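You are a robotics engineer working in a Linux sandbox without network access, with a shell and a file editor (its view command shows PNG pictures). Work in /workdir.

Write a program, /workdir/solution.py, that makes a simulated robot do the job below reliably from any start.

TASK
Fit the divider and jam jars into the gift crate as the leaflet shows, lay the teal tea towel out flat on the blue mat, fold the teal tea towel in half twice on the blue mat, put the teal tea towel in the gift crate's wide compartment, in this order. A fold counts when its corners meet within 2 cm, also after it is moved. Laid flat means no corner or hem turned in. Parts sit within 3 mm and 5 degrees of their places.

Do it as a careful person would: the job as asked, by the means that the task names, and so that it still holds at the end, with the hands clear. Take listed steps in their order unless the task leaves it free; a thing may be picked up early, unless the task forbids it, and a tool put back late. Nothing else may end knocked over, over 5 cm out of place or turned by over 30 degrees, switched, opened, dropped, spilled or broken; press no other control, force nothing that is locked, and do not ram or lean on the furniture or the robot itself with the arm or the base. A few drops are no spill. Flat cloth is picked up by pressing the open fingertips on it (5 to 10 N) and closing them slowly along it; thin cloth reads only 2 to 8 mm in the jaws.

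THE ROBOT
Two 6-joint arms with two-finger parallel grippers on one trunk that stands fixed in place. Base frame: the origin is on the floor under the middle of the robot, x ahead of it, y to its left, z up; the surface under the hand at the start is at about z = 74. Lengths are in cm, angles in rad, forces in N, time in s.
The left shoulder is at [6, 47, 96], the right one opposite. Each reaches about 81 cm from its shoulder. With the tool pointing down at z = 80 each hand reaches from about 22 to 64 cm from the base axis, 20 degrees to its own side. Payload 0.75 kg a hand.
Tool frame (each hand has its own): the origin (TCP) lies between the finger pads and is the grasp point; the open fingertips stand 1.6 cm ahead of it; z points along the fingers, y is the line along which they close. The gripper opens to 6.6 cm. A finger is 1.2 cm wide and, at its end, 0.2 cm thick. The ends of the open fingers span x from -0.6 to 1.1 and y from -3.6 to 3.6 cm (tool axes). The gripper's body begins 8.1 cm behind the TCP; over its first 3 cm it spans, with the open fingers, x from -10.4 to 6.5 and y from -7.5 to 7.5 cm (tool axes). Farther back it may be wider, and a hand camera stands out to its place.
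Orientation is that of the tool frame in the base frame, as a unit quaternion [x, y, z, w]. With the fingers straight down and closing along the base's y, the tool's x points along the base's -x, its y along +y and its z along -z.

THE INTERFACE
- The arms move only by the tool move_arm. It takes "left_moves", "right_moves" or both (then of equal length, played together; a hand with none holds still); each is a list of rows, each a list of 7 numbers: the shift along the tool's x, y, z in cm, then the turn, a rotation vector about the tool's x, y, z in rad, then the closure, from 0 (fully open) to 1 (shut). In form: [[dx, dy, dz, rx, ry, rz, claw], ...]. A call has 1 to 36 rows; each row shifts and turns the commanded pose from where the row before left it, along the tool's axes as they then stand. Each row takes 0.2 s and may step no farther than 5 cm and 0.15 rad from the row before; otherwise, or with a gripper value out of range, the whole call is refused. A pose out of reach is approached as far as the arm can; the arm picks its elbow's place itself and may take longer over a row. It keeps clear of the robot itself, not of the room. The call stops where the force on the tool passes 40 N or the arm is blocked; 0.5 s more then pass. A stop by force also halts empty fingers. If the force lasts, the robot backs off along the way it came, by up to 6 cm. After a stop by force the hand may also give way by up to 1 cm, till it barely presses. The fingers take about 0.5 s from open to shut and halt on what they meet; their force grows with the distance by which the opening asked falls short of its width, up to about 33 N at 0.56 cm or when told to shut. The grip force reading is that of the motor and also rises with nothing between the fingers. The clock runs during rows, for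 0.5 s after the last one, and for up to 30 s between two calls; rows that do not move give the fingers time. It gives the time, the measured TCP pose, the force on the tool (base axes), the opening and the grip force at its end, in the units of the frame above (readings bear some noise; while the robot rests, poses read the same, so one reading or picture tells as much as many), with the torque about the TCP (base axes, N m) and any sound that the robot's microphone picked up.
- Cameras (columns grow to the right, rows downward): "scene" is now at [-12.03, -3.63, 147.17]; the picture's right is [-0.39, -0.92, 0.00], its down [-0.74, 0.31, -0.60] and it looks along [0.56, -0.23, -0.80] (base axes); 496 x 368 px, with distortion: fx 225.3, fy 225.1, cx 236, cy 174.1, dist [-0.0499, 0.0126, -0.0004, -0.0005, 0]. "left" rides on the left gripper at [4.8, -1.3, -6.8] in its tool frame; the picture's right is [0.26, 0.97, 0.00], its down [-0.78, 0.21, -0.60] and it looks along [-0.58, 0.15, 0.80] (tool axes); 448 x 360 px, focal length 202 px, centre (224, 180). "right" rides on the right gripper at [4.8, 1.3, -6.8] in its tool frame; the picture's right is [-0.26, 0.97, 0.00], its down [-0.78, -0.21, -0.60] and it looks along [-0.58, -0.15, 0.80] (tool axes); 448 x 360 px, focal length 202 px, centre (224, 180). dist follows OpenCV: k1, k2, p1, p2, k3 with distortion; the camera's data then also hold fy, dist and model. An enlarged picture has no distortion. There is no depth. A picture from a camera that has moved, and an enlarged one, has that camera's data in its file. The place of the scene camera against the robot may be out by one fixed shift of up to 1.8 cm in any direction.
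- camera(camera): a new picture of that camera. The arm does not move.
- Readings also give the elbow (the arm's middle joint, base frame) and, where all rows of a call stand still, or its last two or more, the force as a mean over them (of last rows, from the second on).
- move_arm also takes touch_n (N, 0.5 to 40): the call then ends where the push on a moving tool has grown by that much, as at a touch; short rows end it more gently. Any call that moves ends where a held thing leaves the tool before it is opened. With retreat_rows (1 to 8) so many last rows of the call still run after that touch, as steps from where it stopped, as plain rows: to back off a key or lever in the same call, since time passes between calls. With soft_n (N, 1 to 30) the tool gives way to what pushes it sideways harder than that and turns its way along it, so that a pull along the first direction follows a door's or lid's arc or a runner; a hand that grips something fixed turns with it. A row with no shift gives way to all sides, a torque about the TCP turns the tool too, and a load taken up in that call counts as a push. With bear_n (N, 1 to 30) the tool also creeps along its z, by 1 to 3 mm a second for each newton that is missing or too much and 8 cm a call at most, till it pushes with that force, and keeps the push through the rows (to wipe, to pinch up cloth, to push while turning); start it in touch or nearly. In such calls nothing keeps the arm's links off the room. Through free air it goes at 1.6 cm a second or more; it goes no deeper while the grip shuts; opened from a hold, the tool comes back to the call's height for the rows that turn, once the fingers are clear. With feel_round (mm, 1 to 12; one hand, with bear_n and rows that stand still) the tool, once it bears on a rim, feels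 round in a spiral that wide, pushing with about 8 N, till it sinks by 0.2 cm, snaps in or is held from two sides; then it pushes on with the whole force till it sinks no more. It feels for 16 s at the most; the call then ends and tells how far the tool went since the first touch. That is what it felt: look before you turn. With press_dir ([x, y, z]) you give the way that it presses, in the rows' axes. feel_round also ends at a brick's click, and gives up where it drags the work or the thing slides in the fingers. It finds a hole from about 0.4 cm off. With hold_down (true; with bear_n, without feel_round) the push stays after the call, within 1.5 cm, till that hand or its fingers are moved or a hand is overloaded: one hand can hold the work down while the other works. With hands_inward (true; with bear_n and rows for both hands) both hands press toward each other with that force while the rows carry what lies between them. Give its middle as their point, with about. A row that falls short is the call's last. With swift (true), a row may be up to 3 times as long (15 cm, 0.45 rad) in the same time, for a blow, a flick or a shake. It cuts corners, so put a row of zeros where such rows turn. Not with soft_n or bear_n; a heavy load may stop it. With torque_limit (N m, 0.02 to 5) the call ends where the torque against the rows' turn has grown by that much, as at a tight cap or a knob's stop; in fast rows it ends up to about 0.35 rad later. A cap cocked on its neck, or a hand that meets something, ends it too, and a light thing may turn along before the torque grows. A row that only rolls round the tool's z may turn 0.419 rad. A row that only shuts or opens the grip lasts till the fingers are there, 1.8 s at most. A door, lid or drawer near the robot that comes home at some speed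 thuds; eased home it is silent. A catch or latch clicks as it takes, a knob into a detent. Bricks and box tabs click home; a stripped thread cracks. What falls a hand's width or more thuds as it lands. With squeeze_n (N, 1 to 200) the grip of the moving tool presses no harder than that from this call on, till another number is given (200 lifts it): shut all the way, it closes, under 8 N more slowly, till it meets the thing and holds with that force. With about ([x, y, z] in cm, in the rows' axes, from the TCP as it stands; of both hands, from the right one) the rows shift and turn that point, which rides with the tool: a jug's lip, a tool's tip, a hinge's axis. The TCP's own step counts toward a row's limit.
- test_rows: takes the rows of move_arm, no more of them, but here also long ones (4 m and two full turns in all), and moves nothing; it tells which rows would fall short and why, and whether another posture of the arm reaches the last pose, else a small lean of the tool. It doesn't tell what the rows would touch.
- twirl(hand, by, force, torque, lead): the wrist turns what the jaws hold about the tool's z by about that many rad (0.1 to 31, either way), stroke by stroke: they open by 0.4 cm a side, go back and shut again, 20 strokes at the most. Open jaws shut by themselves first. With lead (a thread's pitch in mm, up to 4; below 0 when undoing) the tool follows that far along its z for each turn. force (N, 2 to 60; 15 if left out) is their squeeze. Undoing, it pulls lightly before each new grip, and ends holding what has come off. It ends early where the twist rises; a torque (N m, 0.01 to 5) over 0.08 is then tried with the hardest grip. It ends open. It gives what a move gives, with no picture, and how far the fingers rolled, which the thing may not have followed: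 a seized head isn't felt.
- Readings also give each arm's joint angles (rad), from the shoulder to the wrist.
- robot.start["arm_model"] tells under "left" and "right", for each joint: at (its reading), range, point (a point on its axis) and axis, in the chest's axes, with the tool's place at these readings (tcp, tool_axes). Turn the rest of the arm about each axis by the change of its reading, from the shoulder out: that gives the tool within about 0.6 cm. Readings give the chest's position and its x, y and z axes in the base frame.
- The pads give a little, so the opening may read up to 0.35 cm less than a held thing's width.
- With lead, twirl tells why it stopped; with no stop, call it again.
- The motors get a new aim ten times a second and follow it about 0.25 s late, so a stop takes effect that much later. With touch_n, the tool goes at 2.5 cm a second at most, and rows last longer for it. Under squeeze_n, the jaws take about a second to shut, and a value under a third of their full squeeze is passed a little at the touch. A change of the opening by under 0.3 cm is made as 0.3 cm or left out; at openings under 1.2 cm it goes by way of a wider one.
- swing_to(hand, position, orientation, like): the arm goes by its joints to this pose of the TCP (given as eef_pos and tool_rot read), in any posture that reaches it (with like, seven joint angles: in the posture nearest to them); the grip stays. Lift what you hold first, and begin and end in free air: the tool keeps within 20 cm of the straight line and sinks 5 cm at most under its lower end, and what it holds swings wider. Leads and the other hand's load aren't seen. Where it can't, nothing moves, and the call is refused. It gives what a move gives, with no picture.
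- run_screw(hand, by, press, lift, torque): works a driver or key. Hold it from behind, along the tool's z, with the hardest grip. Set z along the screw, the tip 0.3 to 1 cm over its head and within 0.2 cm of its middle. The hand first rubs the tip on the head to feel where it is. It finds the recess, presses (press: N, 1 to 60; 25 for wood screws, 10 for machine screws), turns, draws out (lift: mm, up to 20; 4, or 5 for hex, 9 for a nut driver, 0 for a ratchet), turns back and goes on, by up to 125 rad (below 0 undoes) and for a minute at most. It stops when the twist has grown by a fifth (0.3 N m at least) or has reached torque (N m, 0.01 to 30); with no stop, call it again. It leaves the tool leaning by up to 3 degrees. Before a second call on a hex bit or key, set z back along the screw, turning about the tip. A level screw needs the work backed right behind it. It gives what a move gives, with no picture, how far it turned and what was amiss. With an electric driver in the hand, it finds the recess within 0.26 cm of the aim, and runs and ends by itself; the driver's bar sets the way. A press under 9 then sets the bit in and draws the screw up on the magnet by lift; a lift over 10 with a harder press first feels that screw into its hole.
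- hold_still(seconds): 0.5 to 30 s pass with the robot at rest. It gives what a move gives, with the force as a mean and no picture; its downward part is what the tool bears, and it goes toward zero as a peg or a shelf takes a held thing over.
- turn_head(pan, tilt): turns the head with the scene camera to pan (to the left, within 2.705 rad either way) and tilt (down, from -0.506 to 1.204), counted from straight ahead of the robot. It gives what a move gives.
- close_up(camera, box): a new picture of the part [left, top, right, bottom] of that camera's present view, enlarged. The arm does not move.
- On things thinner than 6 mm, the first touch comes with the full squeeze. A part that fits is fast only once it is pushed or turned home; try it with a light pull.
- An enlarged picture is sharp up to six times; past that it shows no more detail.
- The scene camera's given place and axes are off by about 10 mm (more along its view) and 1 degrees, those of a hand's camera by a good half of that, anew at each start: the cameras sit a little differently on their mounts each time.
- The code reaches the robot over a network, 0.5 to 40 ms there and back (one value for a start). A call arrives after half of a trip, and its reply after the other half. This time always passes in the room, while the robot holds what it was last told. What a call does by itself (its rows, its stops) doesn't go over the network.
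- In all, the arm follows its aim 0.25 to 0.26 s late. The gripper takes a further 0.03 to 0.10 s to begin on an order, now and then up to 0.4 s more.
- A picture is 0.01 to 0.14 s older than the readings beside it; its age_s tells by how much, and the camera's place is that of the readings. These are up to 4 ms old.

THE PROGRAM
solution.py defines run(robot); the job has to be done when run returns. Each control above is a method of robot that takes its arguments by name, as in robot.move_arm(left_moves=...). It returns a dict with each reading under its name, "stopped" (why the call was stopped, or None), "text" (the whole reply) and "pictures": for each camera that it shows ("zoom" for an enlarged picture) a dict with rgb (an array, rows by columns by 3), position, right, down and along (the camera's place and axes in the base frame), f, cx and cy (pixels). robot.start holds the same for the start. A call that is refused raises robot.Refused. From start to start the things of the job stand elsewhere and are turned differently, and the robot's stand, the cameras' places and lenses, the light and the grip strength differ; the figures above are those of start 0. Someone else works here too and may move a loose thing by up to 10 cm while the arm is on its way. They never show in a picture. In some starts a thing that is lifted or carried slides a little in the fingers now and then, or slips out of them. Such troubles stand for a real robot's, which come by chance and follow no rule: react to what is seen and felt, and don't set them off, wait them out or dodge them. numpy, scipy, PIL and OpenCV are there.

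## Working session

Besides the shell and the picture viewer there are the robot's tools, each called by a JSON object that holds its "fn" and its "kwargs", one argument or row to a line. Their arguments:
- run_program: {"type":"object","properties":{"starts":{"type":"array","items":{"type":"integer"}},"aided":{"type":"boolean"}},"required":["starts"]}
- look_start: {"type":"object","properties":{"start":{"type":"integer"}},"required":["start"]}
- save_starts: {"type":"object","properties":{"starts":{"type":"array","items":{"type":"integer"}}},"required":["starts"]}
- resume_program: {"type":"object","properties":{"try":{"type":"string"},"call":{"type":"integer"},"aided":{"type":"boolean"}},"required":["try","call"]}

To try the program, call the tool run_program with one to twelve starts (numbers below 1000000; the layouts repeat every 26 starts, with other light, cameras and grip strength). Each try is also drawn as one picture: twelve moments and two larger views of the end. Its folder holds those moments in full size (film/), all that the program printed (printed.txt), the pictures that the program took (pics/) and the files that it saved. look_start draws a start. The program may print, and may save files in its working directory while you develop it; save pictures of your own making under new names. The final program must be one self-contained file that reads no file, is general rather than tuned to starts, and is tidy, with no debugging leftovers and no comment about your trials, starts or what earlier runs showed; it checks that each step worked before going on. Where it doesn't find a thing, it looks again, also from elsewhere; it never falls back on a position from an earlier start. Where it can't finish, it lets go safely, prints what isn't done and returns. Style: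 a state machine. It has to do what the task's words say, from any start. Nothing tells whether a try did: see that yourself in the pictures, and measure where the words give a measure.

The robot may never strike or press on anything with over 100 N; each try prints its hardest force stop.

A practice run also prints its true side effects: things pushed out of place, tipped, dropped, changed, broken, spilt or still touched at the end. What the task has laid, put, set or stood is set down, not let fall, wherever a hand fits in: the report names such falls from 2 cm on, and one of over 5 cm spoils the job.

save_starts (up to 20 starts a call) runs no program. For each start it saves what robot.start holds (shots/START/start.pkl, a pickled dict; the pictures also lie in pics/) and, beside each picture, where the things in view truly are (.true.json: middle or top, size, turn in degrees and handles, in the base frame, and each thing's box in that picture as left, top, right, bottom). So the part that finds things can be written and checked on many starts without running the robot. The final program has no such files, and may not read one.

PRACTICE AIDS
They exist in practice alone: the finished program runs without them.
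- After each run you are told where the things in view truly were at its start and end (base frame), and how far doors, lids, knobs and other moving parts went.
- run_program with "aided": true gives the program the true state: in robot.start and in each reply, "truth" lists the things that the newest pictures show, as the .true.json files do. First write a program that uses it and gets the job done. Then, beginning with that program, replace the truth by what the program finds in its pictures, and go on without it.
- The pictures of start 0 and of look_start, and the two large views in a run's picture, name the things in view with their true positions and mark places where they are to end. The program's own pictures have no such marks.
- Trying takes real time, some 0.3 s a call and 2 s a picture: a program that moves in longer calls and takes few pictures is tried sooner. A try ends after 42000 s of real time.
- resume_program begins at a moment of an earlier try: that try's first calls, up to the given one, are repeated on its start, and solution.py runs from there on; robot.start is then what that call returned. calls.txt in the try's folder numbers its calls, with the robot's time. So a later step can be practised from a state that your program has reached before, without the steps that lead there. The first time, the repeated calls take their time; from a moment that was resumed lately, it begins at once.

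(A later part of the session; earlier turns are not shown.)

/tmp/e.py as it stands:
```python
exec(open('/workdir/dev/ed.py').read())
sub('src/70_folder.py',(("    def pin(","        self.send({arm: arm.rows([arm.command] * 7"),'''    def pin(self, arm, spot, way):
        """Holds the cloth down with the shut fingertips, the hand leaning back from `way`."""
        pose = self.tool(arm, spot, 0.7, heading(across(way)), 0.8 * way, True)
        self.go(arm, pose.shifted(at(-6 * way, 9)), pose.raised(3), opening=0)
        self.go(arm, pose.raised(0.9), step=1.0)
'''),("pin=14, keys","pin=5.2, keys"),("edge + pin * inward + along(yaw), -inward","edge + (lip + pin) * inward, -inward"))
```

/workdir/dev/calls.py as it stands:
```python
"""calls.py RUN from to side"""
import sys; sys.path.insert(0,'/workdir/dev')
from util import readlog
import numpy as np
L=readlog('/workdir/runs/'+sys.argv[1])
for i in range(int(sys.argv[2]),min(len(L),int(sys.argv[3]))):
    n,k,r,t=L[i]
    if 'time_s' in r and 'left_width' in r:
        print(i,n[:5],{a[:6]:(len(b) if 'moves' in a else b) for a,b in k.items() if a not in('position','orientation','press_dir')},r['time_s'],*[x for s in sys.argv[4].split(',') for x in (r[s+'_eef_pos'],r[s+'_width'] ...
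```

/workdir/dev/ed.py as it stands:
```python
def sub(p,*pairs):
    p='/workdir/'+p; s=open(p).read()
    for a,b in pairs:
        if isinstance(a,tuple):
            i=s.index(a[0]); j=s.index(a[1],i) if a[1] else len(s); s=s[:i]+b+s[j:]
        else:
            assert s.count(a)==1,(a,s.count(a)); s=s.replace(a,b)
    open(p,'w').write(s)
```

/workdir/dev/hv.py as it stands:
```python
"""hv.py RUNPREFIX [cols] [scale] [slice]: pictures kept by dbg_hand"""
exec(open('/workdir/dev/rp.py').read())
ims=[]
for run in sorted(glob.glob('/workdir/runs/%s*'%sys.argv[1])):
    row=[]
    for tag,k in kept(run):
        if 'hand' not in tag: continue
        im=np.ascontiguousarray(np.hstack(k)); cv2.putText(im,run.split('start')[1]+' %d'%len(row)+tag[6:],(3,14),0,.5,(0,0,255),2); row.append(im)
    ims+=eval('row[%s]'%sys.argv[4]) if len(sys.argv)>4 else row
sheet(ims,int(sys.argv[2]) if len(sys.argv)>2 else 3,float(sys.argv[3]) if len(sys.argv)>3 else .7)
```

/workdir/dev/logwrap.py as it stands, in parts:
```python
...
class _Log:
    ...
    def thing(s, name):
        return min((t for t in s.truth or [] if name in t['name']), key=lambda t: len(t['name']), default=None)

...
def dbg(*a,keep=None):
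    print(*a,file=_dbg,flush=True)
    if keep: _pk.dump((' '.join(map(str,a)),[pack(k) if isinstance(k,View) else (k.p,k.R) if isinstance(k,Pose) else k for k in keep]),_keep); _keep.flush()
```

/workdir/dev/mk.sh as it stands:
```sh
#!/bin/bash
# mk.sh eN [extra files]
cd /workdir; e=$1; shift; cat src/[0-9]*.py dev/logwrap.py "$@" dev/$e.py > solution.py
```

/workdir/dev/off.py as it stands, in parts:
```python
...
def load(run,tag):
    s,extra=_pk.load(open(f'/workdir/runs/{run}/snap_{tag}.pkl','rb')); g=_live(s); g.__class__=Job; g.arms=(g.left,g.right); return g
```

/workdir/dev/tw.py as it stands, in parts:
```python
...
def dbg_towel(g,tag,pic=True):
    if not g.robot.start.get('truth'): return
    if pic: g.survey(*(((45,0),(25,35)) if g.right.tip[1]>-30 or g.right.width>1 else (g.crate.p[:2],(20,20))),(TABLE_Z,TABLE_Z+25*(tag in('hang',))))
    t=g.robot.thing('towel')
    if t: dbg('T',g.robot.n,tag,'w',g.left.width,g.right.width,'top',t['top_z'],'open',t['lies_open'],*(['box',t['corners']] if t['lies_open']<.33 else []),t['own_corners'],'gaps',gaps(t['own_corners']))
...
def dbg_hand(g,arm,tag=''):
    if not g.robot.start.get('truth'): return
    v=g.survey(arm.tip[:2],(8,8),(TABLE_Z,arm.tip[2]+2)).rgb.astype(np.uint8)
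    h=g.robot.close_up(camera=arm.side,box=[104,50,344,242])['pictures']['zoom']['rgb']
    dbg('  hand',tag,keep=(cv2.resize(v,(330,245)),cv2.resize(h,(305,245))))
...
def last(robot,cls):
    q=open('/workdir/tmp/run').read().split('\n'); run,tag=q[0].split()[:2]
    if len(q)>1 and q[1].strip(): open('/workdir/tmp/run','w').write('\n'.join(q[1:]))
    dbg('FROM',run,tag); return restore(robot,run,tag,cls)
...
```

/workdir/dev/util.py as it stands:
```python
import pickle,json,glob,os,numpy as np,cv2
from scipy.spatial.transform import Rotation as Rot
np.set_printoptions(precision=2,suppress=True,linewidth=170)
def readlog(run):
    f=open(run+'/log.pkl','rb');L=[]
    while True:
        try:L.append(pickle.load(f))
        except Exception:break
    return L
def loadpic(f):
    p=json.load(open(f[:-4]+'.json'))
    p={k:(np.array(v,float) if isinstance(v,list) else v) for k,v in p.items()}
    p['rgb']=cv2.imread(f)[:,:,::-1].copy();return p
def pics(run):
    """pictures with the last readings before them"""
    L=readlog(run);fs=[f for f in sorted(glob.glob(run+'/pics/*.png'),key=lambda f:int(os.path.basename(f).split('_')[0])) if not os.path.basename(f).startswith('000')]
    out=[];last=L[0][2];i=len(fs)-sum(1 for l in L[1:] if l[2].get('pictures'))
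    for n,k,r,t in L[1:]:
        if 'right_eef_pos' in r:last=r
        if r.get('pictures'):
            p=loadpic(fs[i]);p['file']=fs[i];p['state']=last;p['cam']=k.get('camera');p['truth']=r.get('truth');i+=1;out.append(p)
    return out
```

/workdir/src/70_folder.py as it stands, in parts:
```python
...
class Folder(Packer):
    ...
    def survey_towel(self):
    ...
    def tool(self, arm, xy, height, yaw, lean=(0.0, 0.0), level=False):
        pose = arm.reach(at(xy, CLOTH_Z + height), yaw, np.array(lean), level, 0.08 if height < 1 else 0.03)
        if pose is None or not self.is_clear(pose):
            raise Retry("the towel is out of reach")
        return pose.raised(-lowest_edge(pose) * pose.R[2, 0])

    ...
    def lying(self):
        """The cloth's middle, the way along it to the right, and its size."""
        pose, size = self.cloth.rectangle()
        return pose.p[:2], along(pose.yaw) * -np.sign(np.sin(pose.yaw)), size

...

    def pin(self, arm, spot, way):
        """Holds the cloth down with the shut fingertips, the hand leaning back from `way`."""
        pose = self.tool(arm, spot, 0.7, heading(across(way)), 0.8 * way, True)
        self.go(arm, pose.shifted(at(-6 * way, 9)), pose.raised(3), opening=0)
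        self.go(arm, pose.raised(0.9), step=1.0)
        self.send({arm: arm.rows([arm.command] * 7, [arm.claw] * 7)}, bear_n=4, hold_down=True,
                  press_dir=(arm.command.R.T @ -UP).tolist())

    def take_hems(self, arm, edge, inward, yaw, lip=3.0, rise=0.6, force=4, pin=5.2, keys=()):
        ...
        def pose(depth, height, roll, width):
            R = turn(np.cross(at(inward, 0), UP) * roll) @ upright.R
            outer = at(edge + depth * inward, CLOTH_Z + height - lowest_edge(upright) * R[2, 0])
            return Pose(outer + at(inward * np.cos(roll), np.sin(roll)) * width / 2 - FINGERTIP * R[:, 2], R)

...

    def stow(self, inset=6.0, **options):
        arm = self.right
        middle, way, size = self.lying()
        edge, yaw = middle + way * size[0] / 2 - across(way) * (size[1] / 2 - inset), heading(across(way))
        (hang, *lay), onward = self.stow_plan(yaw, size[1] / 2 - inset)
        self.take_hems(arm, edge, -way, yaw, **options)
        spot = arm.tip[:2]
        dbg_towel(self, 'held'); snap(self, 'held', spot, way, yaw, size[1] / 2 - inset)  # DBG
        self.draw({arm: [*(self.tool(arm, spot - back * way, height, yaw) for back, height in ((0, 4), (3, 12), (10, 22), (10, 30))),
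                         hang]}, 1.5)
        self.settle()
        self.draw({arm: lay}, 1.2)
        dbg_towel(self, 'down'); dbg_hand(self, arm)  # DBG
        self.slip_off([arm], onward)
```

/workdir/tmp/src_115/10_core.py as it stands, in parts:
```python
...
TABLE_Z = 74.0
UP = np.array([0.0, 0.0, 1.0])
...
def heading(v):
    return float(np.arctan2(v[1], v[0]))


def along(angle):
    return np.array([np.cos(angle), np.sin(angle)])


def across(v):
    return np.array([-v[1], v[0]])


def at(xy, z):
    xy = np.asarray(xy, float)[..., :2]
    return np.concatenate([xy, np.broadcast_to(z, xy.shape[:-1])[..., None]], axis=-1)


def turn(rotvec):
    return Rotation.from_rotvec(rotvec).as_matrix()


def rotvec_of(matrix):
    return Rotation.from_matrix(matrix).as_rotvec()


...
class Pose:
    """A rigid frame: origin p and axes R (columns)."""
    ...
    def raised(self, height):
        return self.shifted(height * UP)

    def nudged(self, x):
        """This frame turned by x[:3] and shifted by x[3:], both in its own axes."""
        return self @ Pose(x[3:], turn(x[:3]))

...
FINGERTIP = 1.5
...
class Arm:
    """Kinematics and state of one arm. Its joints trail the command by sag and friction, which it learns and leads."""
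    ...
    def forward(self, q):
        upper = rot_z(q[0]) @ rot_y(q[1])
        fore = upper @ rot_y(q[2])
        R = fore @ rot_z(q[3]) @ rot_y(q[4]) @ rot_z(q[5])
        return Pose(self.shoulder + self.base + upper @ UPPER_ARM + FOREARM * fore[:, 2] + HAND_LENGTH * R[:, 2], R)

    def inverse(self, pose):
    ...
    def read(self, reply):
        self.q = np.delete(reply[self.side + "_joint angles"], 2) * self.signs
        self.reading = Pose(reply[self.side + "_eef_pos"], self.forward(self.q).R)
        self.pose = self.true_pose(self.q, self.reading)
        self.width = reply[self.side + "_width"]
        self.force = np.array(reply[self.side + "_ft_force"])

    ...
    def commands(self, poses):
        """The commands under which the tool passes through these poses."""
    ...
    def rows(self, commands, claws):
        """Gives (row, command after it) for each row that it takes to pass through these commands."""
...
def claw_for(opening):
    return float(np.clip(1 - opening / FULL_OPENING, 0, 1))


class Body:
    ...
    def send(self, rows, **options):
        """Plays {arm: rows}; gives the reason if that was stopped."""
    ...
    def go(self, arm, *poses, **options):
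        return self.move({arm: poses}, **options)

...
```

{"fn": "resume_program", "kwargs": {
  "try": "115_start9",
  "call": 351,
  "aided": true
}}

```text
start 9: the program crashed; ended at 512 s after 10 calls; force stops 0; side effects: jc towel is still touched; picture: runs/159_start9/film.png
truly, at the start (base frame, cm): crate divider middle [49.2, -46.9, 77.0], turned 24.0 degrees; strawberry jam jar middle [58.2, -38.0, 78.0], turned 24.0 degrees; quince jam jar middle [50.5, -36.7, 78.0], turned 24.0 degrees; gooseberry jam jar middle [61.8, -46.2, 78.0], turned 24.0 degrees; rhubarb jam jar middle [57.6, -52.8, 78.0], turned 24.0 degrees; blackberry jam jar middle [54.1, -44.8, 78.0], turned 24.0 degrees; teal tea towel middle [41.4, 19.9, 75.4], its own corners [[53.7, 6.3, 74.1], [62.3, 21.1, 74.1], [22.2, 16.3, 74.1], [31.5, 7.5, 74.1]], 37% lying open; blue mat top [45.0, -7.0, 74.0], turned -90.0 degrees; gift crate's wide compartment top [54.8, -44.5, 74.6], turned 24.0 degrees; gift crate middle [51.5, -45.9, 76.1], turned 24.0 degrees
truly, at the end (base frame, cm): crate divider middle [44.5, -49.1, 77.0], turned 24.0 degrees; quince jam jar middle [43.3, -55.5, 78.0], turned 28.0 degrees; gooseberry jam jar middle [41.2, -50.6, 78.0], turned 24.0 degrees; rhubarb jam jar middle [39.1, -45.6, 78.0], turned 24.0 degrees; blackberry jam jar middle [36.8, -40.9, 78.0], turned 27.0 degrees; teal tea towel middle [37.7, 6.3, 74.6], its own corners [[31.2, -1.5, 77.7], [31.4, -2.4, 75.8], [31.0, -2.4, 74.2], [31.2, -2.6, 74.1]], 23% lying open; blue mat top [45.0, -7.0, 74.0], turned -90.0 degrees
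Traceback (most recent call last):
  File "solution.py", line 1772, in run
    g.survey_towel(); g.stow(**a); g.park(); dbg_crate(g)
                      ~~~~~~^^^^^
  File "solution.py", line 1579, in stow
    self.take_hems(arm, edge, -way, yaw, **options)
    ~~~~~~~~~~~~~~^^^^^^^^^^^^^^^^^^^^^^^^^^^^^^^^^
  File "solution.py", line 1558, in take_hems
    self.pinch(arm, edge + lip * inward, inward, yaw, lip + 1.5, force, rise)
    ~~~~~~~~~~^^^^^^^^^^^^^^^^^^^^^^^^^^^^^^^^^^^^^^^^^^^^^^^^^^^^^^^^^^^^^^^
  File "solution.py", line 1332, in pinch
    self.close_on(poses_at, opening, force)
    ~~~~~~~~~~~~~^^^^^^^^^^^^^^^^^^^^^^^^^^
  File "solution.py", line 1321, in close_on
    self.stroke([poses_at(width) for width in openings], openings, force)
    ~~~~~~~~~~~^^^^^^^^^^^^^^^^^^^^^^^^^^^^^^^^^^^^^^^^^^^^^^^^^^^^^^^^^^
  File "solution.py", line 1315, in stroke
    self.jump(arm, then[arm] if then else pose.raised(1.5))
    ~~~~~~~~~^^^^^^^^^^^^^^^^^^^^^^^^^^^^^^^^^^^^^^^^^^^^^^
  File "solution.py", line 320, in jump
    self.note(self.robot.swing_to(hand=arm.side, position=arm.command.p.tolist(),
              ~~~~~~~~~~~~~~~~~~~^^^^^^^^^^^^^^^^^^^^^^^^^^^^^^^^^^^^^^^^^^^^^^^^
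  File "solution.py", line 1687, in f
    t = _tm.time(); s.n += 1; r = getattr(s.r, name)(**k); s.truth = r.get('truth')
                                  ~~~~~~~~~~~~~~~~~~^^^^^
Refused: it found no way there; nothing moved
```

```bash
cd /workdir; python3 dev/hv.py '15[89]_*' 3 0.95
```

```text
Traceback (most recent call last):
  File "/workdir/dev/hv.py", line 10, in <module>
    sheet(ims,int(sys.argv[2]) if len(sys.argv)>2 else 3,float(sys.argv[3]) if len(sys.argv)>3 else .7)
    ~~~~~^^^^^^^^^^^^^^^^^^^^^^^^^^^^^^^^^^^^^^^^^^^^^^^^^^^^^^^^^^^^^^^^^^^^^^^^^^^^^^^^^^^^^^^^^^^^^^
  File "<string>", line 31, in sheet
ValueError: max() iterable argument is empty
```

View /workdir/tmp/m.png

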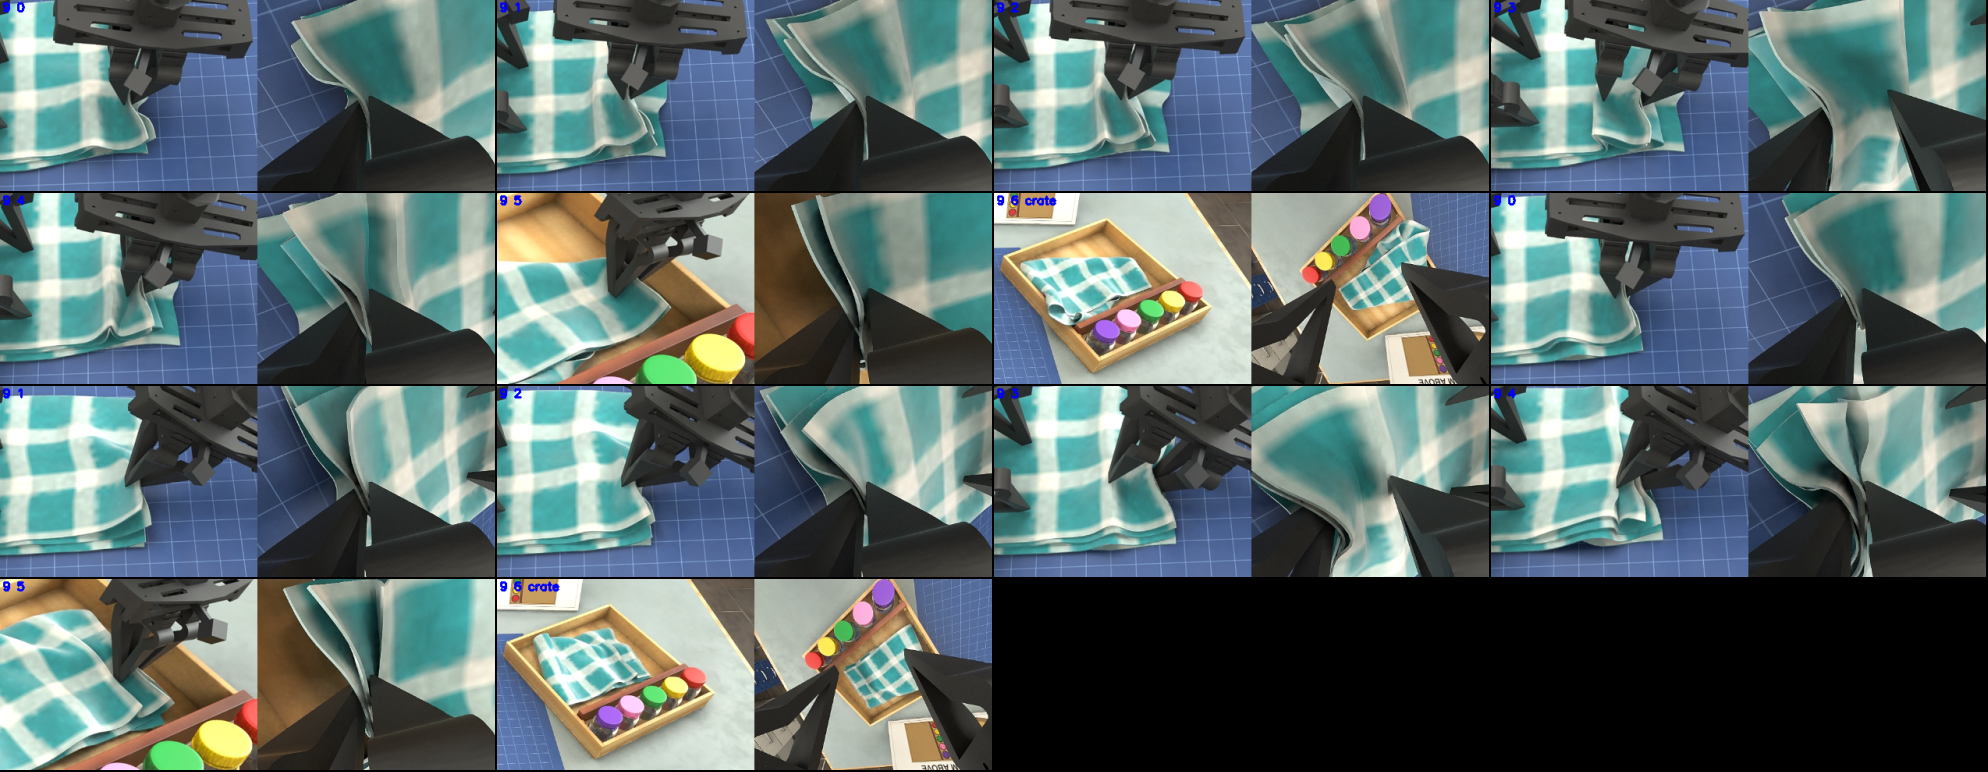

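```bash
cd /workdir && grep -h -E '^pinch' runs/15[89]*/dbg.txt; python3 dev/calls.py 159_start9 4 10 left,right; python3 -c "
import cv2,numpy as np
cv2.imwrite('tmp/m.png',np.hstack([cv2.imread(f'runs/{r}_start9/film.png')[600:,700:1220] for r in (158,159)]))"
```

```text
pinch right 0.66 [ 0.33 -0.13  0.87] lean 0.13
pinch right 0.66 [0.04 0.05 0.66] lean 0.15
4 move_ {'left_m': 18} 498.7 [35.25, 5.96, 78.57] 0.0 17.9 [-7.4, 7.9, 6.4] [30.03, -57.85, 105.02] 2.48 0.1 [-0.3, -0.3, 5.5]  
5 move_ {'left_m': 3} 499.8 [35.08, 5.9, 76.4] 0.0 18.5 [-8.1, 8.8, 7.4] [30.03, -57.85, 105.02] 2.48 0.1 [-1.0, -1.2, 4.8]  
6 move_ {'left_m': 7, 'bear_n': 4, 'hold_d': True} 501.7 [35.19, 5.61, 75.18] 0.0 18.6 [-9.8, 9.4, 12.8] [30.03, -57.85, 105.02] 2.48 0.0 [-0.1, -0.2, 4.4]  
7 move_ {'right_': 19} 506.0 [35.21, 5.59, 75.19] 0.0 17.9 [-9.7, 10.1, 12.3] [35.7, -3.75, 78.69] 6.47 0.0 [3.0, 3.7, 4.3]  
8 move_ {'right_': 2} 507.1 [35.21, 5.59, 75.19] 0.0 17.7 [-9.1, 8.6, 10.2] [35.63, -3.8, 76.73] 6.47 0.0 [1.8, 0.5, 4.5]  
9 move_ {'right_': 24, 'bear_n': 4} 512.5 [35.21, 5.57, 75.19] 0.0 18.6 [-8.6, 8.3, 10.6] [35.65, -0.55, 76.3] 0.66 19.3 [-8.4, -13.4, 8.3]  
```

View /workdir/tmp/m.png

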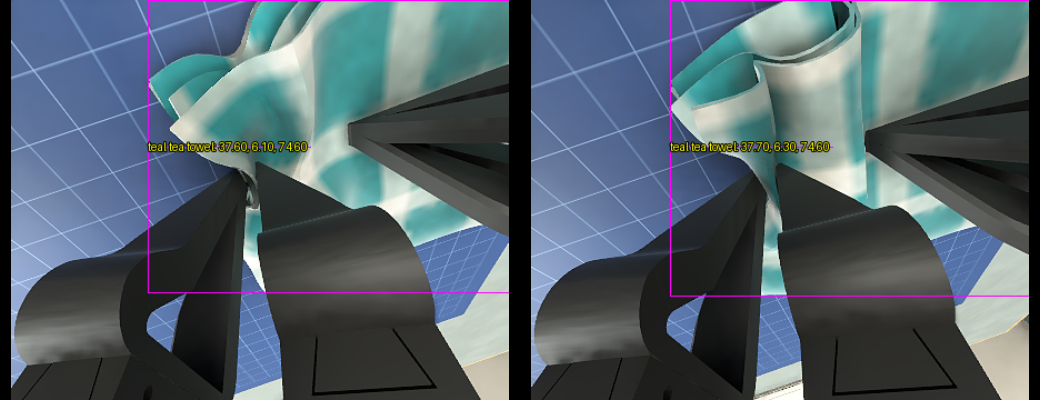

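```bash
cd /workdir && grep -h '^pinch' runs/115_start{9,16}/dbg.txt; cat dev/logwrap.py | head -50; cat dev/off.py
```

```text
pinch left 1.54 [0.16 0.25 0.22] lean 0.00
pinch right 0.28 [0.61 0.05 0.11] lean 0.14
pinch left 0.21 [ 0.16 -0.99  0.06] lean 0.30
pinch left 0.24 [ 0.39 -0.43  0.15] lean 0.00
pinch right 0.24 [0.35 0.19 0.11] lean 0.00
pinch left 0.63 [-0.17  0.3   0.56] lean 0.07
pinch right 0.73 [ 0.43 -0.14  0.66] lean 0.10
pinch left 1.54 [0.03 0.54 0.1 ] lean 0.00
pinch right 0.25 [1.26 0.34 0.13] lean 0.16
pinch left 0.22 [-0.27 -0.65  0.19] lean 0.26
pinch left 0.28 [0.16 0.05 0.19] lean 0.00
pinch right 0.28 [0.12 0.07 0.04] lean 0.00
pinch left 0.6 [-0.09  0.02  0.45] lean 0.07
pinch right 0.79 [0.57 0.4  0.5 ] lean 0.10


import pickle as _pk, time as _tm
np.set_printoptions(precision=2, suppress=True, linewidth=170)
class _Log:
    def __init__(s, robot):
        s.r = robot; s.start = robot.start; s.Refused = robot.Refused; s.f = open('log.pkl', 'wb'); s.n = 0
        s.truth = robot.start.get('truth')
        _pk.dump(('start', {}, s.strip(robot.start), 0), s.f)
    def strip(s, r):
        r = dict(r); r['pictures'] = {c: {k: v for k, v in p.items() if k != 'rgb'} for c, p in r.get('pictures', {}).items()}; return r
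    def __getattr__(s, name):
        def f(**k):
            t = _tm.time(); s.n += 1; r = getattr(s.r, name)(**k); s.truth = r.get('truth')
            _pk.dump((name, k, s.strip(r), _tm.time() - t), s.f); s.f.flush(); return r
        return f
    def thing(s, name):
        return min((t for t in s.truth or [] if name in t['name']), key=lambda t: len(t['name']), default=None)

def pack(v): return dict(rgb=v.rgb.astype(np.uint8),f=v.f,cx=v.centre[0],cy=v.centre[1],position=v.pose.p,right=v.pose.R[:,0],down=v.pose.R[:,1],along=v.pose.R[:,2],clear=v.clear>0)
_dbg=open('dbg.txt','w'); _keep=open('keep.pkl','wb')
def dbg(*a,keep=None):
    print(*a,file=_dbg,flush=True)
    if keep: _pk.dump((' '.join(map(str,a)),[pack(k) if isinstance(k,View) else (k.p,k.R) if isinstance(k,Pose) else k for k in keep]),_keep); _keep.flush()
"""offline: exec this, then g=load(run,tag)"""
import os,glob
os.makedirs('/workdir/tmp/off',exist_ok=True); os.chdir('/workdir/tmp/off')
exec(''.join(open(f).read() for f in sorted(glob.glob('/workdir/src/[0-9]*.py'))+['/workdir/dev/logwrap.py','/workdir/dev/tw.py']))
def load(run,tag):
    s,extra=_pk.load(open(f'/workdir/runs/{run}/snap_{tag}.pkl','rb')); g=_live(s); g.__class__=Job; g.arms=(g.left,g.right); return g
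```

```bash
cd /workdir && cat > /tmp/k.py <<'E'
exec(open('/workdir/dev/off.py').read())
D=[]
for run in ['115_start16','115_start9']:
    f=open(f'/workdir/runs/{run}/log.pkl','rb'); L=[]
    try:
        while 1: L.append(_pk.load(f))
    except EOFError: pass
    for side in ('left','right'):
        a=Arm(side,L[0][2]); c=None
        for name,k,r,_ in L[1:]:
            if name=='swing_to' and k['hand']==side: c=Pose(k['position'],Rotation.from_quat(k['orientation']).as_matrix())
            elif name=='move_arm' and side+'_moves' in k:
                if 'bear_n' in k or r['stopped']: c=None
                if c:
                    for row in k[side+'_moves']: c=c.nudged(np.r_[row[3:6],row[:3]])
            else: continue
            if c is None: continue
            a.read(r); dq=a.inverse(c)-a.q; P=a.forward(a.q)
            J=np.array([np.r_[(a.forward(a.q+e*1e-5).p-P.p)/100,rotvec_of(a.forward(a.q+e*1e-5).R@P.R.T)]/1e-5 for e in np.eye(6)])
            D.append((dq,J@np.r_[r[side+'_ft_force'],r[side+'_torque']]))
D=np.array(D); print(len(D))
for j in range(6):
    x,y=D[:,0,j],D[:,1,j]; p=np.polyfit(x,y,1); print(j,p,np.corrcoef(x,y)[0,1].round(2),x.std().round(4),y.std().round(2))
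E
python3 /tmp/k.py
```

```text
308
0 [-77.09   0.04] -0.58 0.004 0.54
1 [-98.86  -1.84] -0.72 0.0196 2.71
2 [-250.54   -1.24] -0.81 0.0103 3.19
3 [-22.48   0.02] -0.42 0.0038 0.2
4 [-18.31  -0.17] -0.08 0.0073 1.71
5 [-1.95  0.  ] -0.22 0.005 0.04
```

```bash
cd /workdir && cat > dev/e70.py <<'E'
def run(robot):
    inset,pin,keys=a=eval(open('/workdir/tmp/run').readline().split(None,2)[2]); g,_=last(robot,Job); dbg('ARGS',a)
    g.survey_towel(); arm=g.right
    middle,way,size=g.lying(); yaw=heading(across(way)); inward=-way
    edge=middle+way*(size[0]/2-.4)-along(yaw)*(size[1]/2-inset)
    up0=g.tool(arm,edge+3*inward,0,yaw,level=True)
    def P(s,h,rise,w):
        roll=np.arcsin(min(rise/max(w,.01),.5))
        R=turn(np.cross(at(inward, 0), UP) * roll) @ up0.R; up=R[:,1]*np.sign(R[:2,1]@inward)
        return Pose(at(edge+s*inward,TABLE_Z+.1+h)+up*w/2-FINGERTIP*R[:,2],R)
    def show(pic):
        tips=sorted((arm.pose([0,s*arm.width/2,1.6]) for s in(-1,1)),key=lambda p:p[1])
        print(arm.width,*[np.r_[(p[:2]-edge)@inward,p[2]-74] for p in tips],arm.force.round(),((arm.inverse(arm.goal)-arm.inverse(arm.pose))*1000).round().astype(int).tolist())
        if pic: dbg_hand(g,arm); print(str(g.robot.thing('towel')['own_corners']).replace(' ',''))
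    if pin: g.pin(g.left,edge+pin*inward,way)
    first=P(*keys[0][:4])
    g.go(arm,first.raised(8),first.raised(2),opening=keys[0][3]); g.go(arm,first,step=1.0); show(0)
    for a,b in zip(keys,keys[1:]):
        part=list(np.linspace(a[:4],b[:4],9)[1:])+[b[:4]]*2*(b[3]==0)
        print(g.send({arm:arm.rows(arm.commands([P(*x) for x in part]),[claw_for(x[3]) for x in part])}) or '',end=''); show(len(b)>4)
E
cat > tmp/run <<'E'
115_start9 351 (6.5,0,[(-1.7,1,.35,5.5),(-1.7,-1,.35,5.5),(-1.7,-2,.35,5.5),(.3,-2,.35,3.5),(2,-2,.35,1.8,1),(3.8,-2,.35,0,1),(3.5,3,.35,0,1)])
E
bash dev/mk.sh e70 dev/tw.py
```

```text
(no output)
```

{"fn": "resume_program", "kwargs": {
  "try": "115_start9",
  "call": 351,
  "aided": true
}}

```text
start 9: the program ran to its end; ended at 516 s after 18 calls; force stops 1, the hardest at 40 N; side effects: jc towel is still touched; picture: runs/160_start9/film.png
truly, at the start (base frame, cm): crate divider middle [49.2, -46.9, 77.0], turned 24.0 degrees; strawberry jam jar middle [58.2, -38.0, 78.0], turned 24.0 degrees; quince jam jar middle [50.5, -36.7, 78.0], turned 24.0 degrees; gooseberry jam jar middle [61.8, -46.2, 78.0], turned 24.0 degrees; rhubarb jam jar middle [57.6, -52.8, 78.0], turned 24.0 degrees; blackberry jam jar middle [54.1, -44.8, 78.0], turned 24.0 degrees; teal tea towel middle [41.4, 19.9, 75.4], its own corners [[53.7, 6.3, 74.1], [62.3, 21.1, 74.1], [22.2, 16.3, 74.1], [31.5, 7.5, 74.1]], 37% lying open; blue mat top [45.0, -7.0, 74.0], turned -90.0 degrees; gift crate's wide compartment top [54.8, -44.5, 74.6], turned 24.0 degrees; gift crate middle [51.5, -45.9, 76.1], turned 24.0 degrees
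truly, at the end (base frame, cm): crate divider middle [44.5, -49.1, 77.0], turned 24.0 degrees; strawberry jam jar middle [45.5, -60.1, 78.0], turned 24.0 degrees; quince jam jar middle [43.3, -55.5, 78.0], turned 28.0 degrees; gooseberry jam jar middle [41.2, -50.6, 78.0], turned 24.0 degrees; rhubarb jam jar middle [39.1, -45.6, 78.0], turned 24.0 degrees; blackberry jam jar middle [36.8, -40.9, 78.0], turned 27.0 degrees; teal tea towel middle [37.5, 6.1, 74.9], its own corners [[30.6, -3.9, 79.1], [31.3, -4.4, 77.5], [29.5, -3.6, 74.2], [29.4, -3.5, 74.1]], 25% lying open; gift crate's wide compartment top [54.6, -44.5, 74.6], turned 24.0 degrees
5.46 [-1.72  0.81] [3.73 1.11] [-1. -2.  4.] [-1, -8, 7, 5, -7, 1]
5.6 [-1.72 -0.01] [3.87 0.39] [-5. -6. 18.] [0, 25, -11, -1, -6, 0]
stopped in row 8 (right hand): the force on the tool passed its limit at 40 N (the readings are from after the stop); the commanded pose is now the measured one5.6 [-1.71 -0.01] [3.88 0.38] [6. 8. 6.] [0, 44, -11, -1, -26, -7]
3.43 [ 0.3  -0.01] [3.71 0.36] [7. 8. 4.] [4, 43, -9, 0, -27, -4]
1.82 [2.2  0.01] [3.99 0.35] [ 9. 13. -0.] [-1, 29, 22, 18, -57, -28]
[[30.8,-3.7,75.6],[31.1,-4.3,75.2],[30.0,-3.4,74.3],[30.1,-3.6,74.1]]
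0.88 [3.18 0.05] [3.95 0.47] [ -9. -19.  21.] [1, 54, -2, 110, -37, -119]
[[31.0,-4.1,75.7],[31.5,-4.2,74.1],[30.1,-2.8,74.3],[30.3,-3.0,74.1]]
0.8 [3.23 3.91] [3.93 4.29] [ 9. 11. -8.] [-10, 21, 18, 88, -40, -106]
[[30.6,-3.9,79.1],[31.3,-4.4,77.5],[29.5,-3.6,74.2],[29.4,-3.5,74.1]]
```

```bash
cd /workdir && python3 dev/hv.py '160_*' 3 1
```

```text
(no output)
```

View /workdir/tmp/m.png

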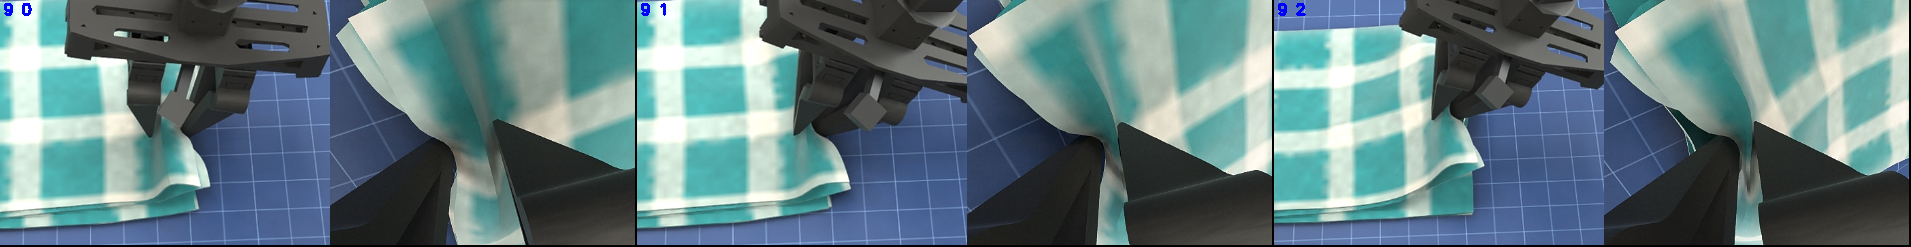

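```bash
cd /workdir && sed -i 's/min(rise\/max(w,.01),.5)/min(rise\/max(w,.01),.3)/' dev/e70.py && cat > tmp/run <<'E'
115_start9 351 (6.5,0,[(-1.7,1,.22,5.5),(-1.7,-.7,.22,5.5),(.3,-.7,.24,3.5),(2,-.7,.26,1.8,1),(3.8,-.5,.28,0,1),(3.5,3,.28,0,1)])
E
bash dev/mk.sh e70 dev/tw.py
```

```text
(no output)
```

{"fn": "resume_program", "kwargs": {
  "try": "115_start9",
  "call": 351,
  "aided": true
}}

```text
start 9: the program ran to its end; ended at 512 s after 16 calls; force stops 0; side effects: jc towel is still touched; picture: runs/161_start9/film.png
truly, at the start (base frame, cm): crate divider middle [49.2, -46.9, 77.0], turned 24.0 degrees; strawberry jam jar middle [58.2, -38.0, 78.0], turned 24.0 degrees; quince jam jar middle [50.5, -36.7, 78.0], turned 24.0 degrees; gooseberry jam jar middle [61.8, -46.2, 78.0], turned 24.0 degrees; rhubarb jam jar middle [57.6, -52.8, 78.0], turned 24.0 degrees; blackberry jam jar middle [54.1, -44.8, 78.0], turned 24.0 degrees; teal tea towel middle [41.4, 19.9, 75.4], its own corners [[53.7, 6.3, 74.1], [62.3, 21.1, 74.1], [22.2, 16.3, 74.1], [31.5, 7.5, 74.1]], 37% lying open; blue mat top [45.0, -7.0, 74.0], turned -90.0 degrees; gift crate's wide compartment top [54.8, -44.5, 74.6], turned 24.0 degrees; gift crate middle [51.5, -45.9, 76.1], turned 24.0 degrees
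truly, at the end (base frame, cm): crate divider middle [44.5, -49.1, 77.0], turned 24.0 degrees; strawberry jam jar middle [45.5, -60.1, 78.0], turned 24.0 degrees; quince jam jar middle [43.3, -55.5, 78.0], turned 28.0 degrees; gooseberry jam jar middle [41.2, -50.6, 78.0], turned 24.0 degrees; rhubarb jam jar middle [39.1, -45.6, 78.0], turned 24.0 degrees; blackberry jam jar middle [36.8, -40.9, 78.0], turned 27.0 degrees; teal tea towel middle [37.5, 5.7, 74.8], its own corners [[31.0, -2.4, 79.9], [31.2, -3.0, 79.1], [30.9, -1.6, 78.2], [33.0, -4.5, 74.3]], 24% lying open
5.46 [-1.84  0.66] [3.62 0.84] [-3. -5.  4.] [1, -8, 3, -1, -5, 1]
5.42 [-1.41  0.02] [4.   0.31] [-2. -3. 10.] [-1, 17, -5, 2, 5, 2]
3.46 [0.77 0.03] [4.22 0.32] [-6. -9.  8.] [-1, 8, 12, 1, -4, 1]
1.75 [2.43 0.08] [4.16 0.36] [ 8. 10.  2.] [2, 9, 10, 2, 0, 2]
[[30.8,-2.7,77.2],[31.4,-3.5,76.9],[31.6,-3.1,76.1],[31.8,-3.4,75.5]]
0.73 [4.01 0.07] [4.71 0.29] [ -9. -14.  13.] [-1, -1, 28, 13, -14, -19]
[[31.7,-1.6,78.2],[31.9,-2.7,77.1],[31.4,-1.3,75.9],[32.8,-4.0,74.1]]
0.63 [3.44 2.3 ] [4.04 2.48] [10. 14. -7.] [-4, -25, 29, 17, -14, -19]
[[31.0,-2.4,79.9],[31.2,-3.0,79.1],[30.9,-1.6,78.2],[33.0,-4.5,74.3]]
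```

```bash
cd /workdir && python3 dev/hv.py '161_*' 3 1
```

```text
(no output)
```

View /workdir/tmp/m.png

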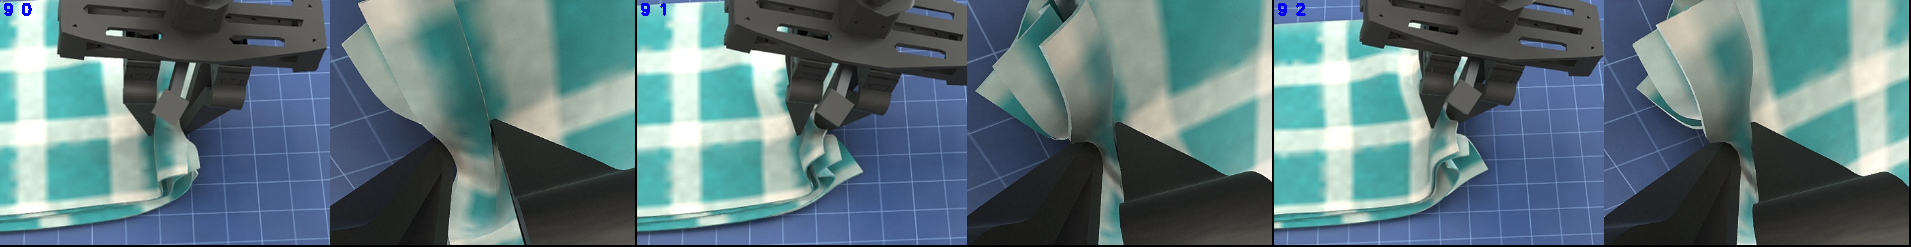

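```bash
cd /workdir && cat > /tmp/e.py <<'E'
exec(open('/workdir/dev/ed.py').read())
sub('src/70_folder.py',(("    def pin(","    def stow(self"),'''    def take_hems(self, arm, edge, inward, yaw, keys=()):
        upright = self.tool(arm, edge + 3 * inward, 0, yaw, level=True)

        def pose(depth, height, rise, width):
            roll = np.arcsin(np.clip(rise / max(width, 0.01), -0.5, 0.3))
            R = turn(np.cross(at(inward, 0), UP) * roll) @ upright.R
            outer = at(edge + (depth + 0.4) * inward, TABLE_Z + 0.1 + height)
            return Pose(outer + at(inward * np.cos(roll), np.sin(roll)) * width / 2 - FINGERTIP * R[:, 2], R)

        first = pose(*keys[0][:4])
        self.go(arm, first.raised(8), first.raised(2), opening=keys[0][3])
        self.go(arm, first, step=1.0)
        for a, b in zip(keys, keys[1:]):
            part = [*np.linspace(a[:4], b[:4], 9)[1:], *[b[:4]] * 2 * (b[3] == 0)]
            self.send({arm: arm.rows(arm.commands([pose(*key) for key in part]), [claw_for(key[3]) for key in part])})
            tips = sorted((arm.pose([0, s * arm.width / 2, 1.6]) for s in (-1, 1)), key=lambda p: p[1])  # DBG
            dbg('pinch', arm.width, *[np.r_[(p[:2] - edge) @ inward - .4, p[2] - 74] for p in tips], arm.force.round())  # DBG
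            if len(b) > 4: dbg_hand(self, arm); dbg_towel(self, 'held', False)  # DBG

'''))
E
cp src/70_folder.py tmp/folder_159.py; python3 /tmp/e.py
cat > tmp/run <<'E'
115_start9 351 dict(inset=6.5,keys=[(-2,1,.22,5),(-2,-.7,.22,5),(-.3,-.7,.24,3.3),(1.2,-.7,.26,1.8),(2.7,-.5,.28,0,1)])
115_start9 351 dict(inset=6.5,keys=[(-2,1,.22,5.5),(-2,-.7,.22,5.5),(.4,-.7,.24,3.1),(1.3,.2,-.6,2.3,1),(2,-.6,.26,1.5,1),(3.2,-.5,.28,0,1)])
E
bash dev/mk.sh e61 dev/tw.py
```

```text
(no output)
```

{"fn": "resume_program", "kwargs": {
  "try": "115_start9",
  "call": 351,
  "aided": true
}}

```text
start 9: the program ran to its end; ended at 540 s after 26 calls; force stops 0; side effects: none; picture: runs/162_start9/film.png
truly, at the start (base frame, cm): crate divider middle [49.2, -46.9, 77.0], turned 24.0 degrees; strawberry jam jar middle [58.2, -38.0, 78.0], turned 24.0 degrees; quince jam jar middle [50.5, -36.7, 78.0], turned 24.0 degrees; gooseberry jam jar middle [61.8, -46.2, 78.0], turned 24.0 degrees; rhubarb jam jar middle [57.6, -52.8, 78.0], turned 24.0 degrees; blackberry jam jar middle [54.1, -44.8, 78.0], turned 24.0 degrees; teal tea towel middle [41.4, 19.9, 75.4], its own corners [[53.7, 6.3, 74.1], [62.3, 21.1, 74.1], [22.2, 16.3, 74.1], [31.5, 7.5, 74.1]], 37% lying open; blue mat top [45.0, -7.0, 74.0], turned -90.0 degrees; gift crate's wide compartment top [54.8, -44.5, 74.6], turned 24.0 degrees; gift crate middle [51.5, -45.9, 76.1], turned 24.0 degrees
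truly, at the end (base frame, cm): crate divider middle [44.5, -49.1, 77.0], turned 24.0 degrees; strawberry jam jar middle [45.5, -60.1, 78.0], turned 24.0 degrees; quince jam jar middle [43.3, -55.5, 78.0], turned 28.0 degrees; gooseberry jam jar middle [41.2, -50.6, 78.0], turned 24.0 degrees; rhubarb jam jar middle [39.1, -45.6, 78.0], turned 24.0 degrees; blackberry jam jar middle [36.8, -40.9, 78.0], turned 27.0 degrees; teal tea towel middle [53.0, -43.0, 75.6], its own corners [[51.4, -57.5, 75.1], [52.1, -57.7, 74.8], [50.1, -55.9, 74.7], [43.0, -44.0, 77.5]], 27% lying open; blue mat top [45.0, -7.0, 74.0], turned -90.0 degrees; gift crate's wide compartment top [54.6, -44.5, 74.6], turned 24.0 degrees; gift crate middle [51.4, -46.0, 76.1], turned 24.0 degrees; jam gift leaflet middle [83.7, -27.0, 87.3], turned -93.0 degrees
pinch 4.93 [-1.85  0.09] [3.07 0.34] [ -7. -11.  14.]
pinch 3.22 [0.23 0.08] [3.44 0.37] [-5. -8.  9.]
STOP stopped in ro(right hand): the held thing left the tool; the commanded pose is nomeasured one [1.78]
pinch 1.78 [1.46 0.1 ] [3.22 0.39] [ 9. 11.  2.]
pinch 0.73 [3.   0.25] [3.69 0.48] [ -9. -13.  13.]
held 0.73 [[31.0,-2.3,76.8],[31.3,-3.7,75.7],[30.4,-3.2,74.2],[30.6,-3.4,74.1]] gaps [1.8,0.3,2.9,1.8,2.8,1.8]
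held 0.73 [[31.0,-2.3,76.8],[31.3,-3.7,75.7],[30.4,-3.2,74.2],[30.6,-3.4,74.1]] gaps [1.8,0.3,2.9,1.8,2.8,1.8]
hang 0.32 [[41.6,-33.7,106.3],[42.2,-33.7,106.5],[41.1,-34.1,103.6],[38.5,-30.3,81.5]] gaps [0.6,3.1,2.8]
stowed 2.48 [[51.4,-57.5,75.1],[52.1,-57.7,74.8],[50.1,-55.9,74.7],[43.0,-44.0,77.5]] gaps [0.8,14.1,2.7,2.1]
T local [[-4.5,-10.6,1.1],[-3.9,-11.1,0.8],[-5.0,-8.6,0.7],[-6.7,5.1,3.5],[12.7,10.8,1.4],[-4.2,13.1,0.8],[-4.5,-10.6,1.1],[6.8,-11.4,1.0]]
```

{"fn": "resume_program", "kwargs": {
  "try": "115_start9",
  "call": 351,
  "aided": true
}}

```text
start 9: the program ran to its end; ended at 541 s after 31 calls; force stops 0; side effects: none; picture: runs/163_start9/film.png
truly, at the start (base frame, cm): crate divider middle [49.2, -46.9, 77.0], turned 24.0 degrees; strawberry jam jar middle [58.2, -38.0, 78.0], turned 24.0 degrees; quince jam jar middle [50.5, -36.7, 78.0], turned 24.0 degrees; gooseberry jam jar middle [61.8, -46.2, 78.0], turned 24.0 degrees; rhubarb jam jar middle [57.6, -52.8, 78.0], turned 24.0 degrees; blackberry jam jar middle [54.1, -44.8, 78.0], turned 24.0 degrees; teal tea towel middle [41.4, 19.9, 75.4], its own corners [[53.7, 6.3, 74.1], [62.3, 21.1, 74.1], [22.2, 16.3, 74.1], [31.5, 7.5, 74.1]], 37% lying open; blue mat top [45.0, -7.0, 74.0], turned -90.0 degrees; gift crate's wide compartment top [54.8, -44.5, 74.6], turned 24.0 degrees; gift crate middle [51.5, -45.9, 76.1], turned 24.0 degrees
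truly, at the end (base frame, cm): crate divider middle [44.5, -49.1, 77.0], turned 24.0 degrees; strawberry jam jar middle [45.5, -60.1, 78.0], turned 24.0 degrees; quince jam jar middle [43.3, -55.5, 78.0], turned 28.0 degrees; gooseberry jam jar middle [41.2, -50.6, 78.0], turned 24.0 degrees; rhubarb jam jar middle [39.1, -45.6, 78.0], turned 24.0 degrees; blackberry jam jar middle [36.8, -40.9, 78.0], turned 27.0 degrees; teal tea towel middle [49.3, -36.7, 75.7], its own corners [[51.9, -58.1, 74.9], [51.5, -58.5, 74.7], [34.6, -19.1, 74.1], [37.0, -17.9, 74.9]], 35% lying open; blue mat top [45.0, -7.0, 74.0], turned -90.0 degrees; gift crate's wide compartment top [54.6, -44.5, 74.6], turned 24.0 degrees; gift crate middle [51.4, -46.0, 76.1], turned 24.0 degrees; jam gift leaflet middle [83.7, -27.0, 87.3], turned -93.0 degrees
pinch 5.42 [-1.7   0.04] [3.72 0.31] [-2. -4. 10.]
pinch 3.04 [0.78 0.02] [3.81 0.3 ] [ -9. -12.  10.]
pinch 2.27 [1.6  0.94] [3.8  0.38] [-12. -22.   8.]
held 2.27 [[31.2,-3.4,77.7],[31.7,-4.6,76.3],[30.8,-4.6,75.0],[30.8,-4.7,74.2]] gaps [1.9,0.8,3.8,1.6,3.0,2.3]
pinch 1.47 [2.34 0.11] [3.78 0.38] [ 9. 14. -3.]
held 1.47 [[31.3,-3.7,77.6],[31.6,-4.2,76.8],[31.7,-4.7,74.2],[31.6,-4.7,74.1]] gaps [1.0,0.1,3.7,2.6,3.6,2.7]
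pinch 0.84 [3.23 0.1 ] [4.02 0.37] [-10. -12.   8.]
held 0.84 [[31.2,-2.6,77.2],[32.3,-4.4,76.2],[32.4,-4.2,75.3],[32.3,-4.5,74.1]] gaps [2.3,1.2,3.8,0.9,2.8,2.1]
held 0.84 [[31.2,-2.6,77.2],[32.3,-4.4,76.2],[32.4,-4.2,75.3],[32.3,-4.5,74.1]] gaps [2.3,1.2,3.8,0.9,2.8,2.1]
hang 0.63 [[43.2,-35.9,106.9],[44.0,-36.9,105.6],[39.0,-11.8,75.1],[43.5,-10.4,75.3]] gaps [1.8,4.7]
stowed 2.52 [[51.9,-58.1,74.9],[51.5,-58.5,74.7],[34.6,-19.1,74.1],[37.0,-17.9,74.9]] gaps [0.6,2.8]
T local [[-4.2,-11.4,0.9],[-4.8,-11.6,0.7],[-4.3,31.3,0.1],[-1.6,31.4,0.9],[2.6,31.1,1.0],[-4.3,31.3,0.1],[-4.8,-11.6,0.7],[6.8,-12.2,2.3]]
```

```bash
cd /workdir && python3 dev/hv.py '16[23]_*' 3 .9
```

```text
(no output)
```

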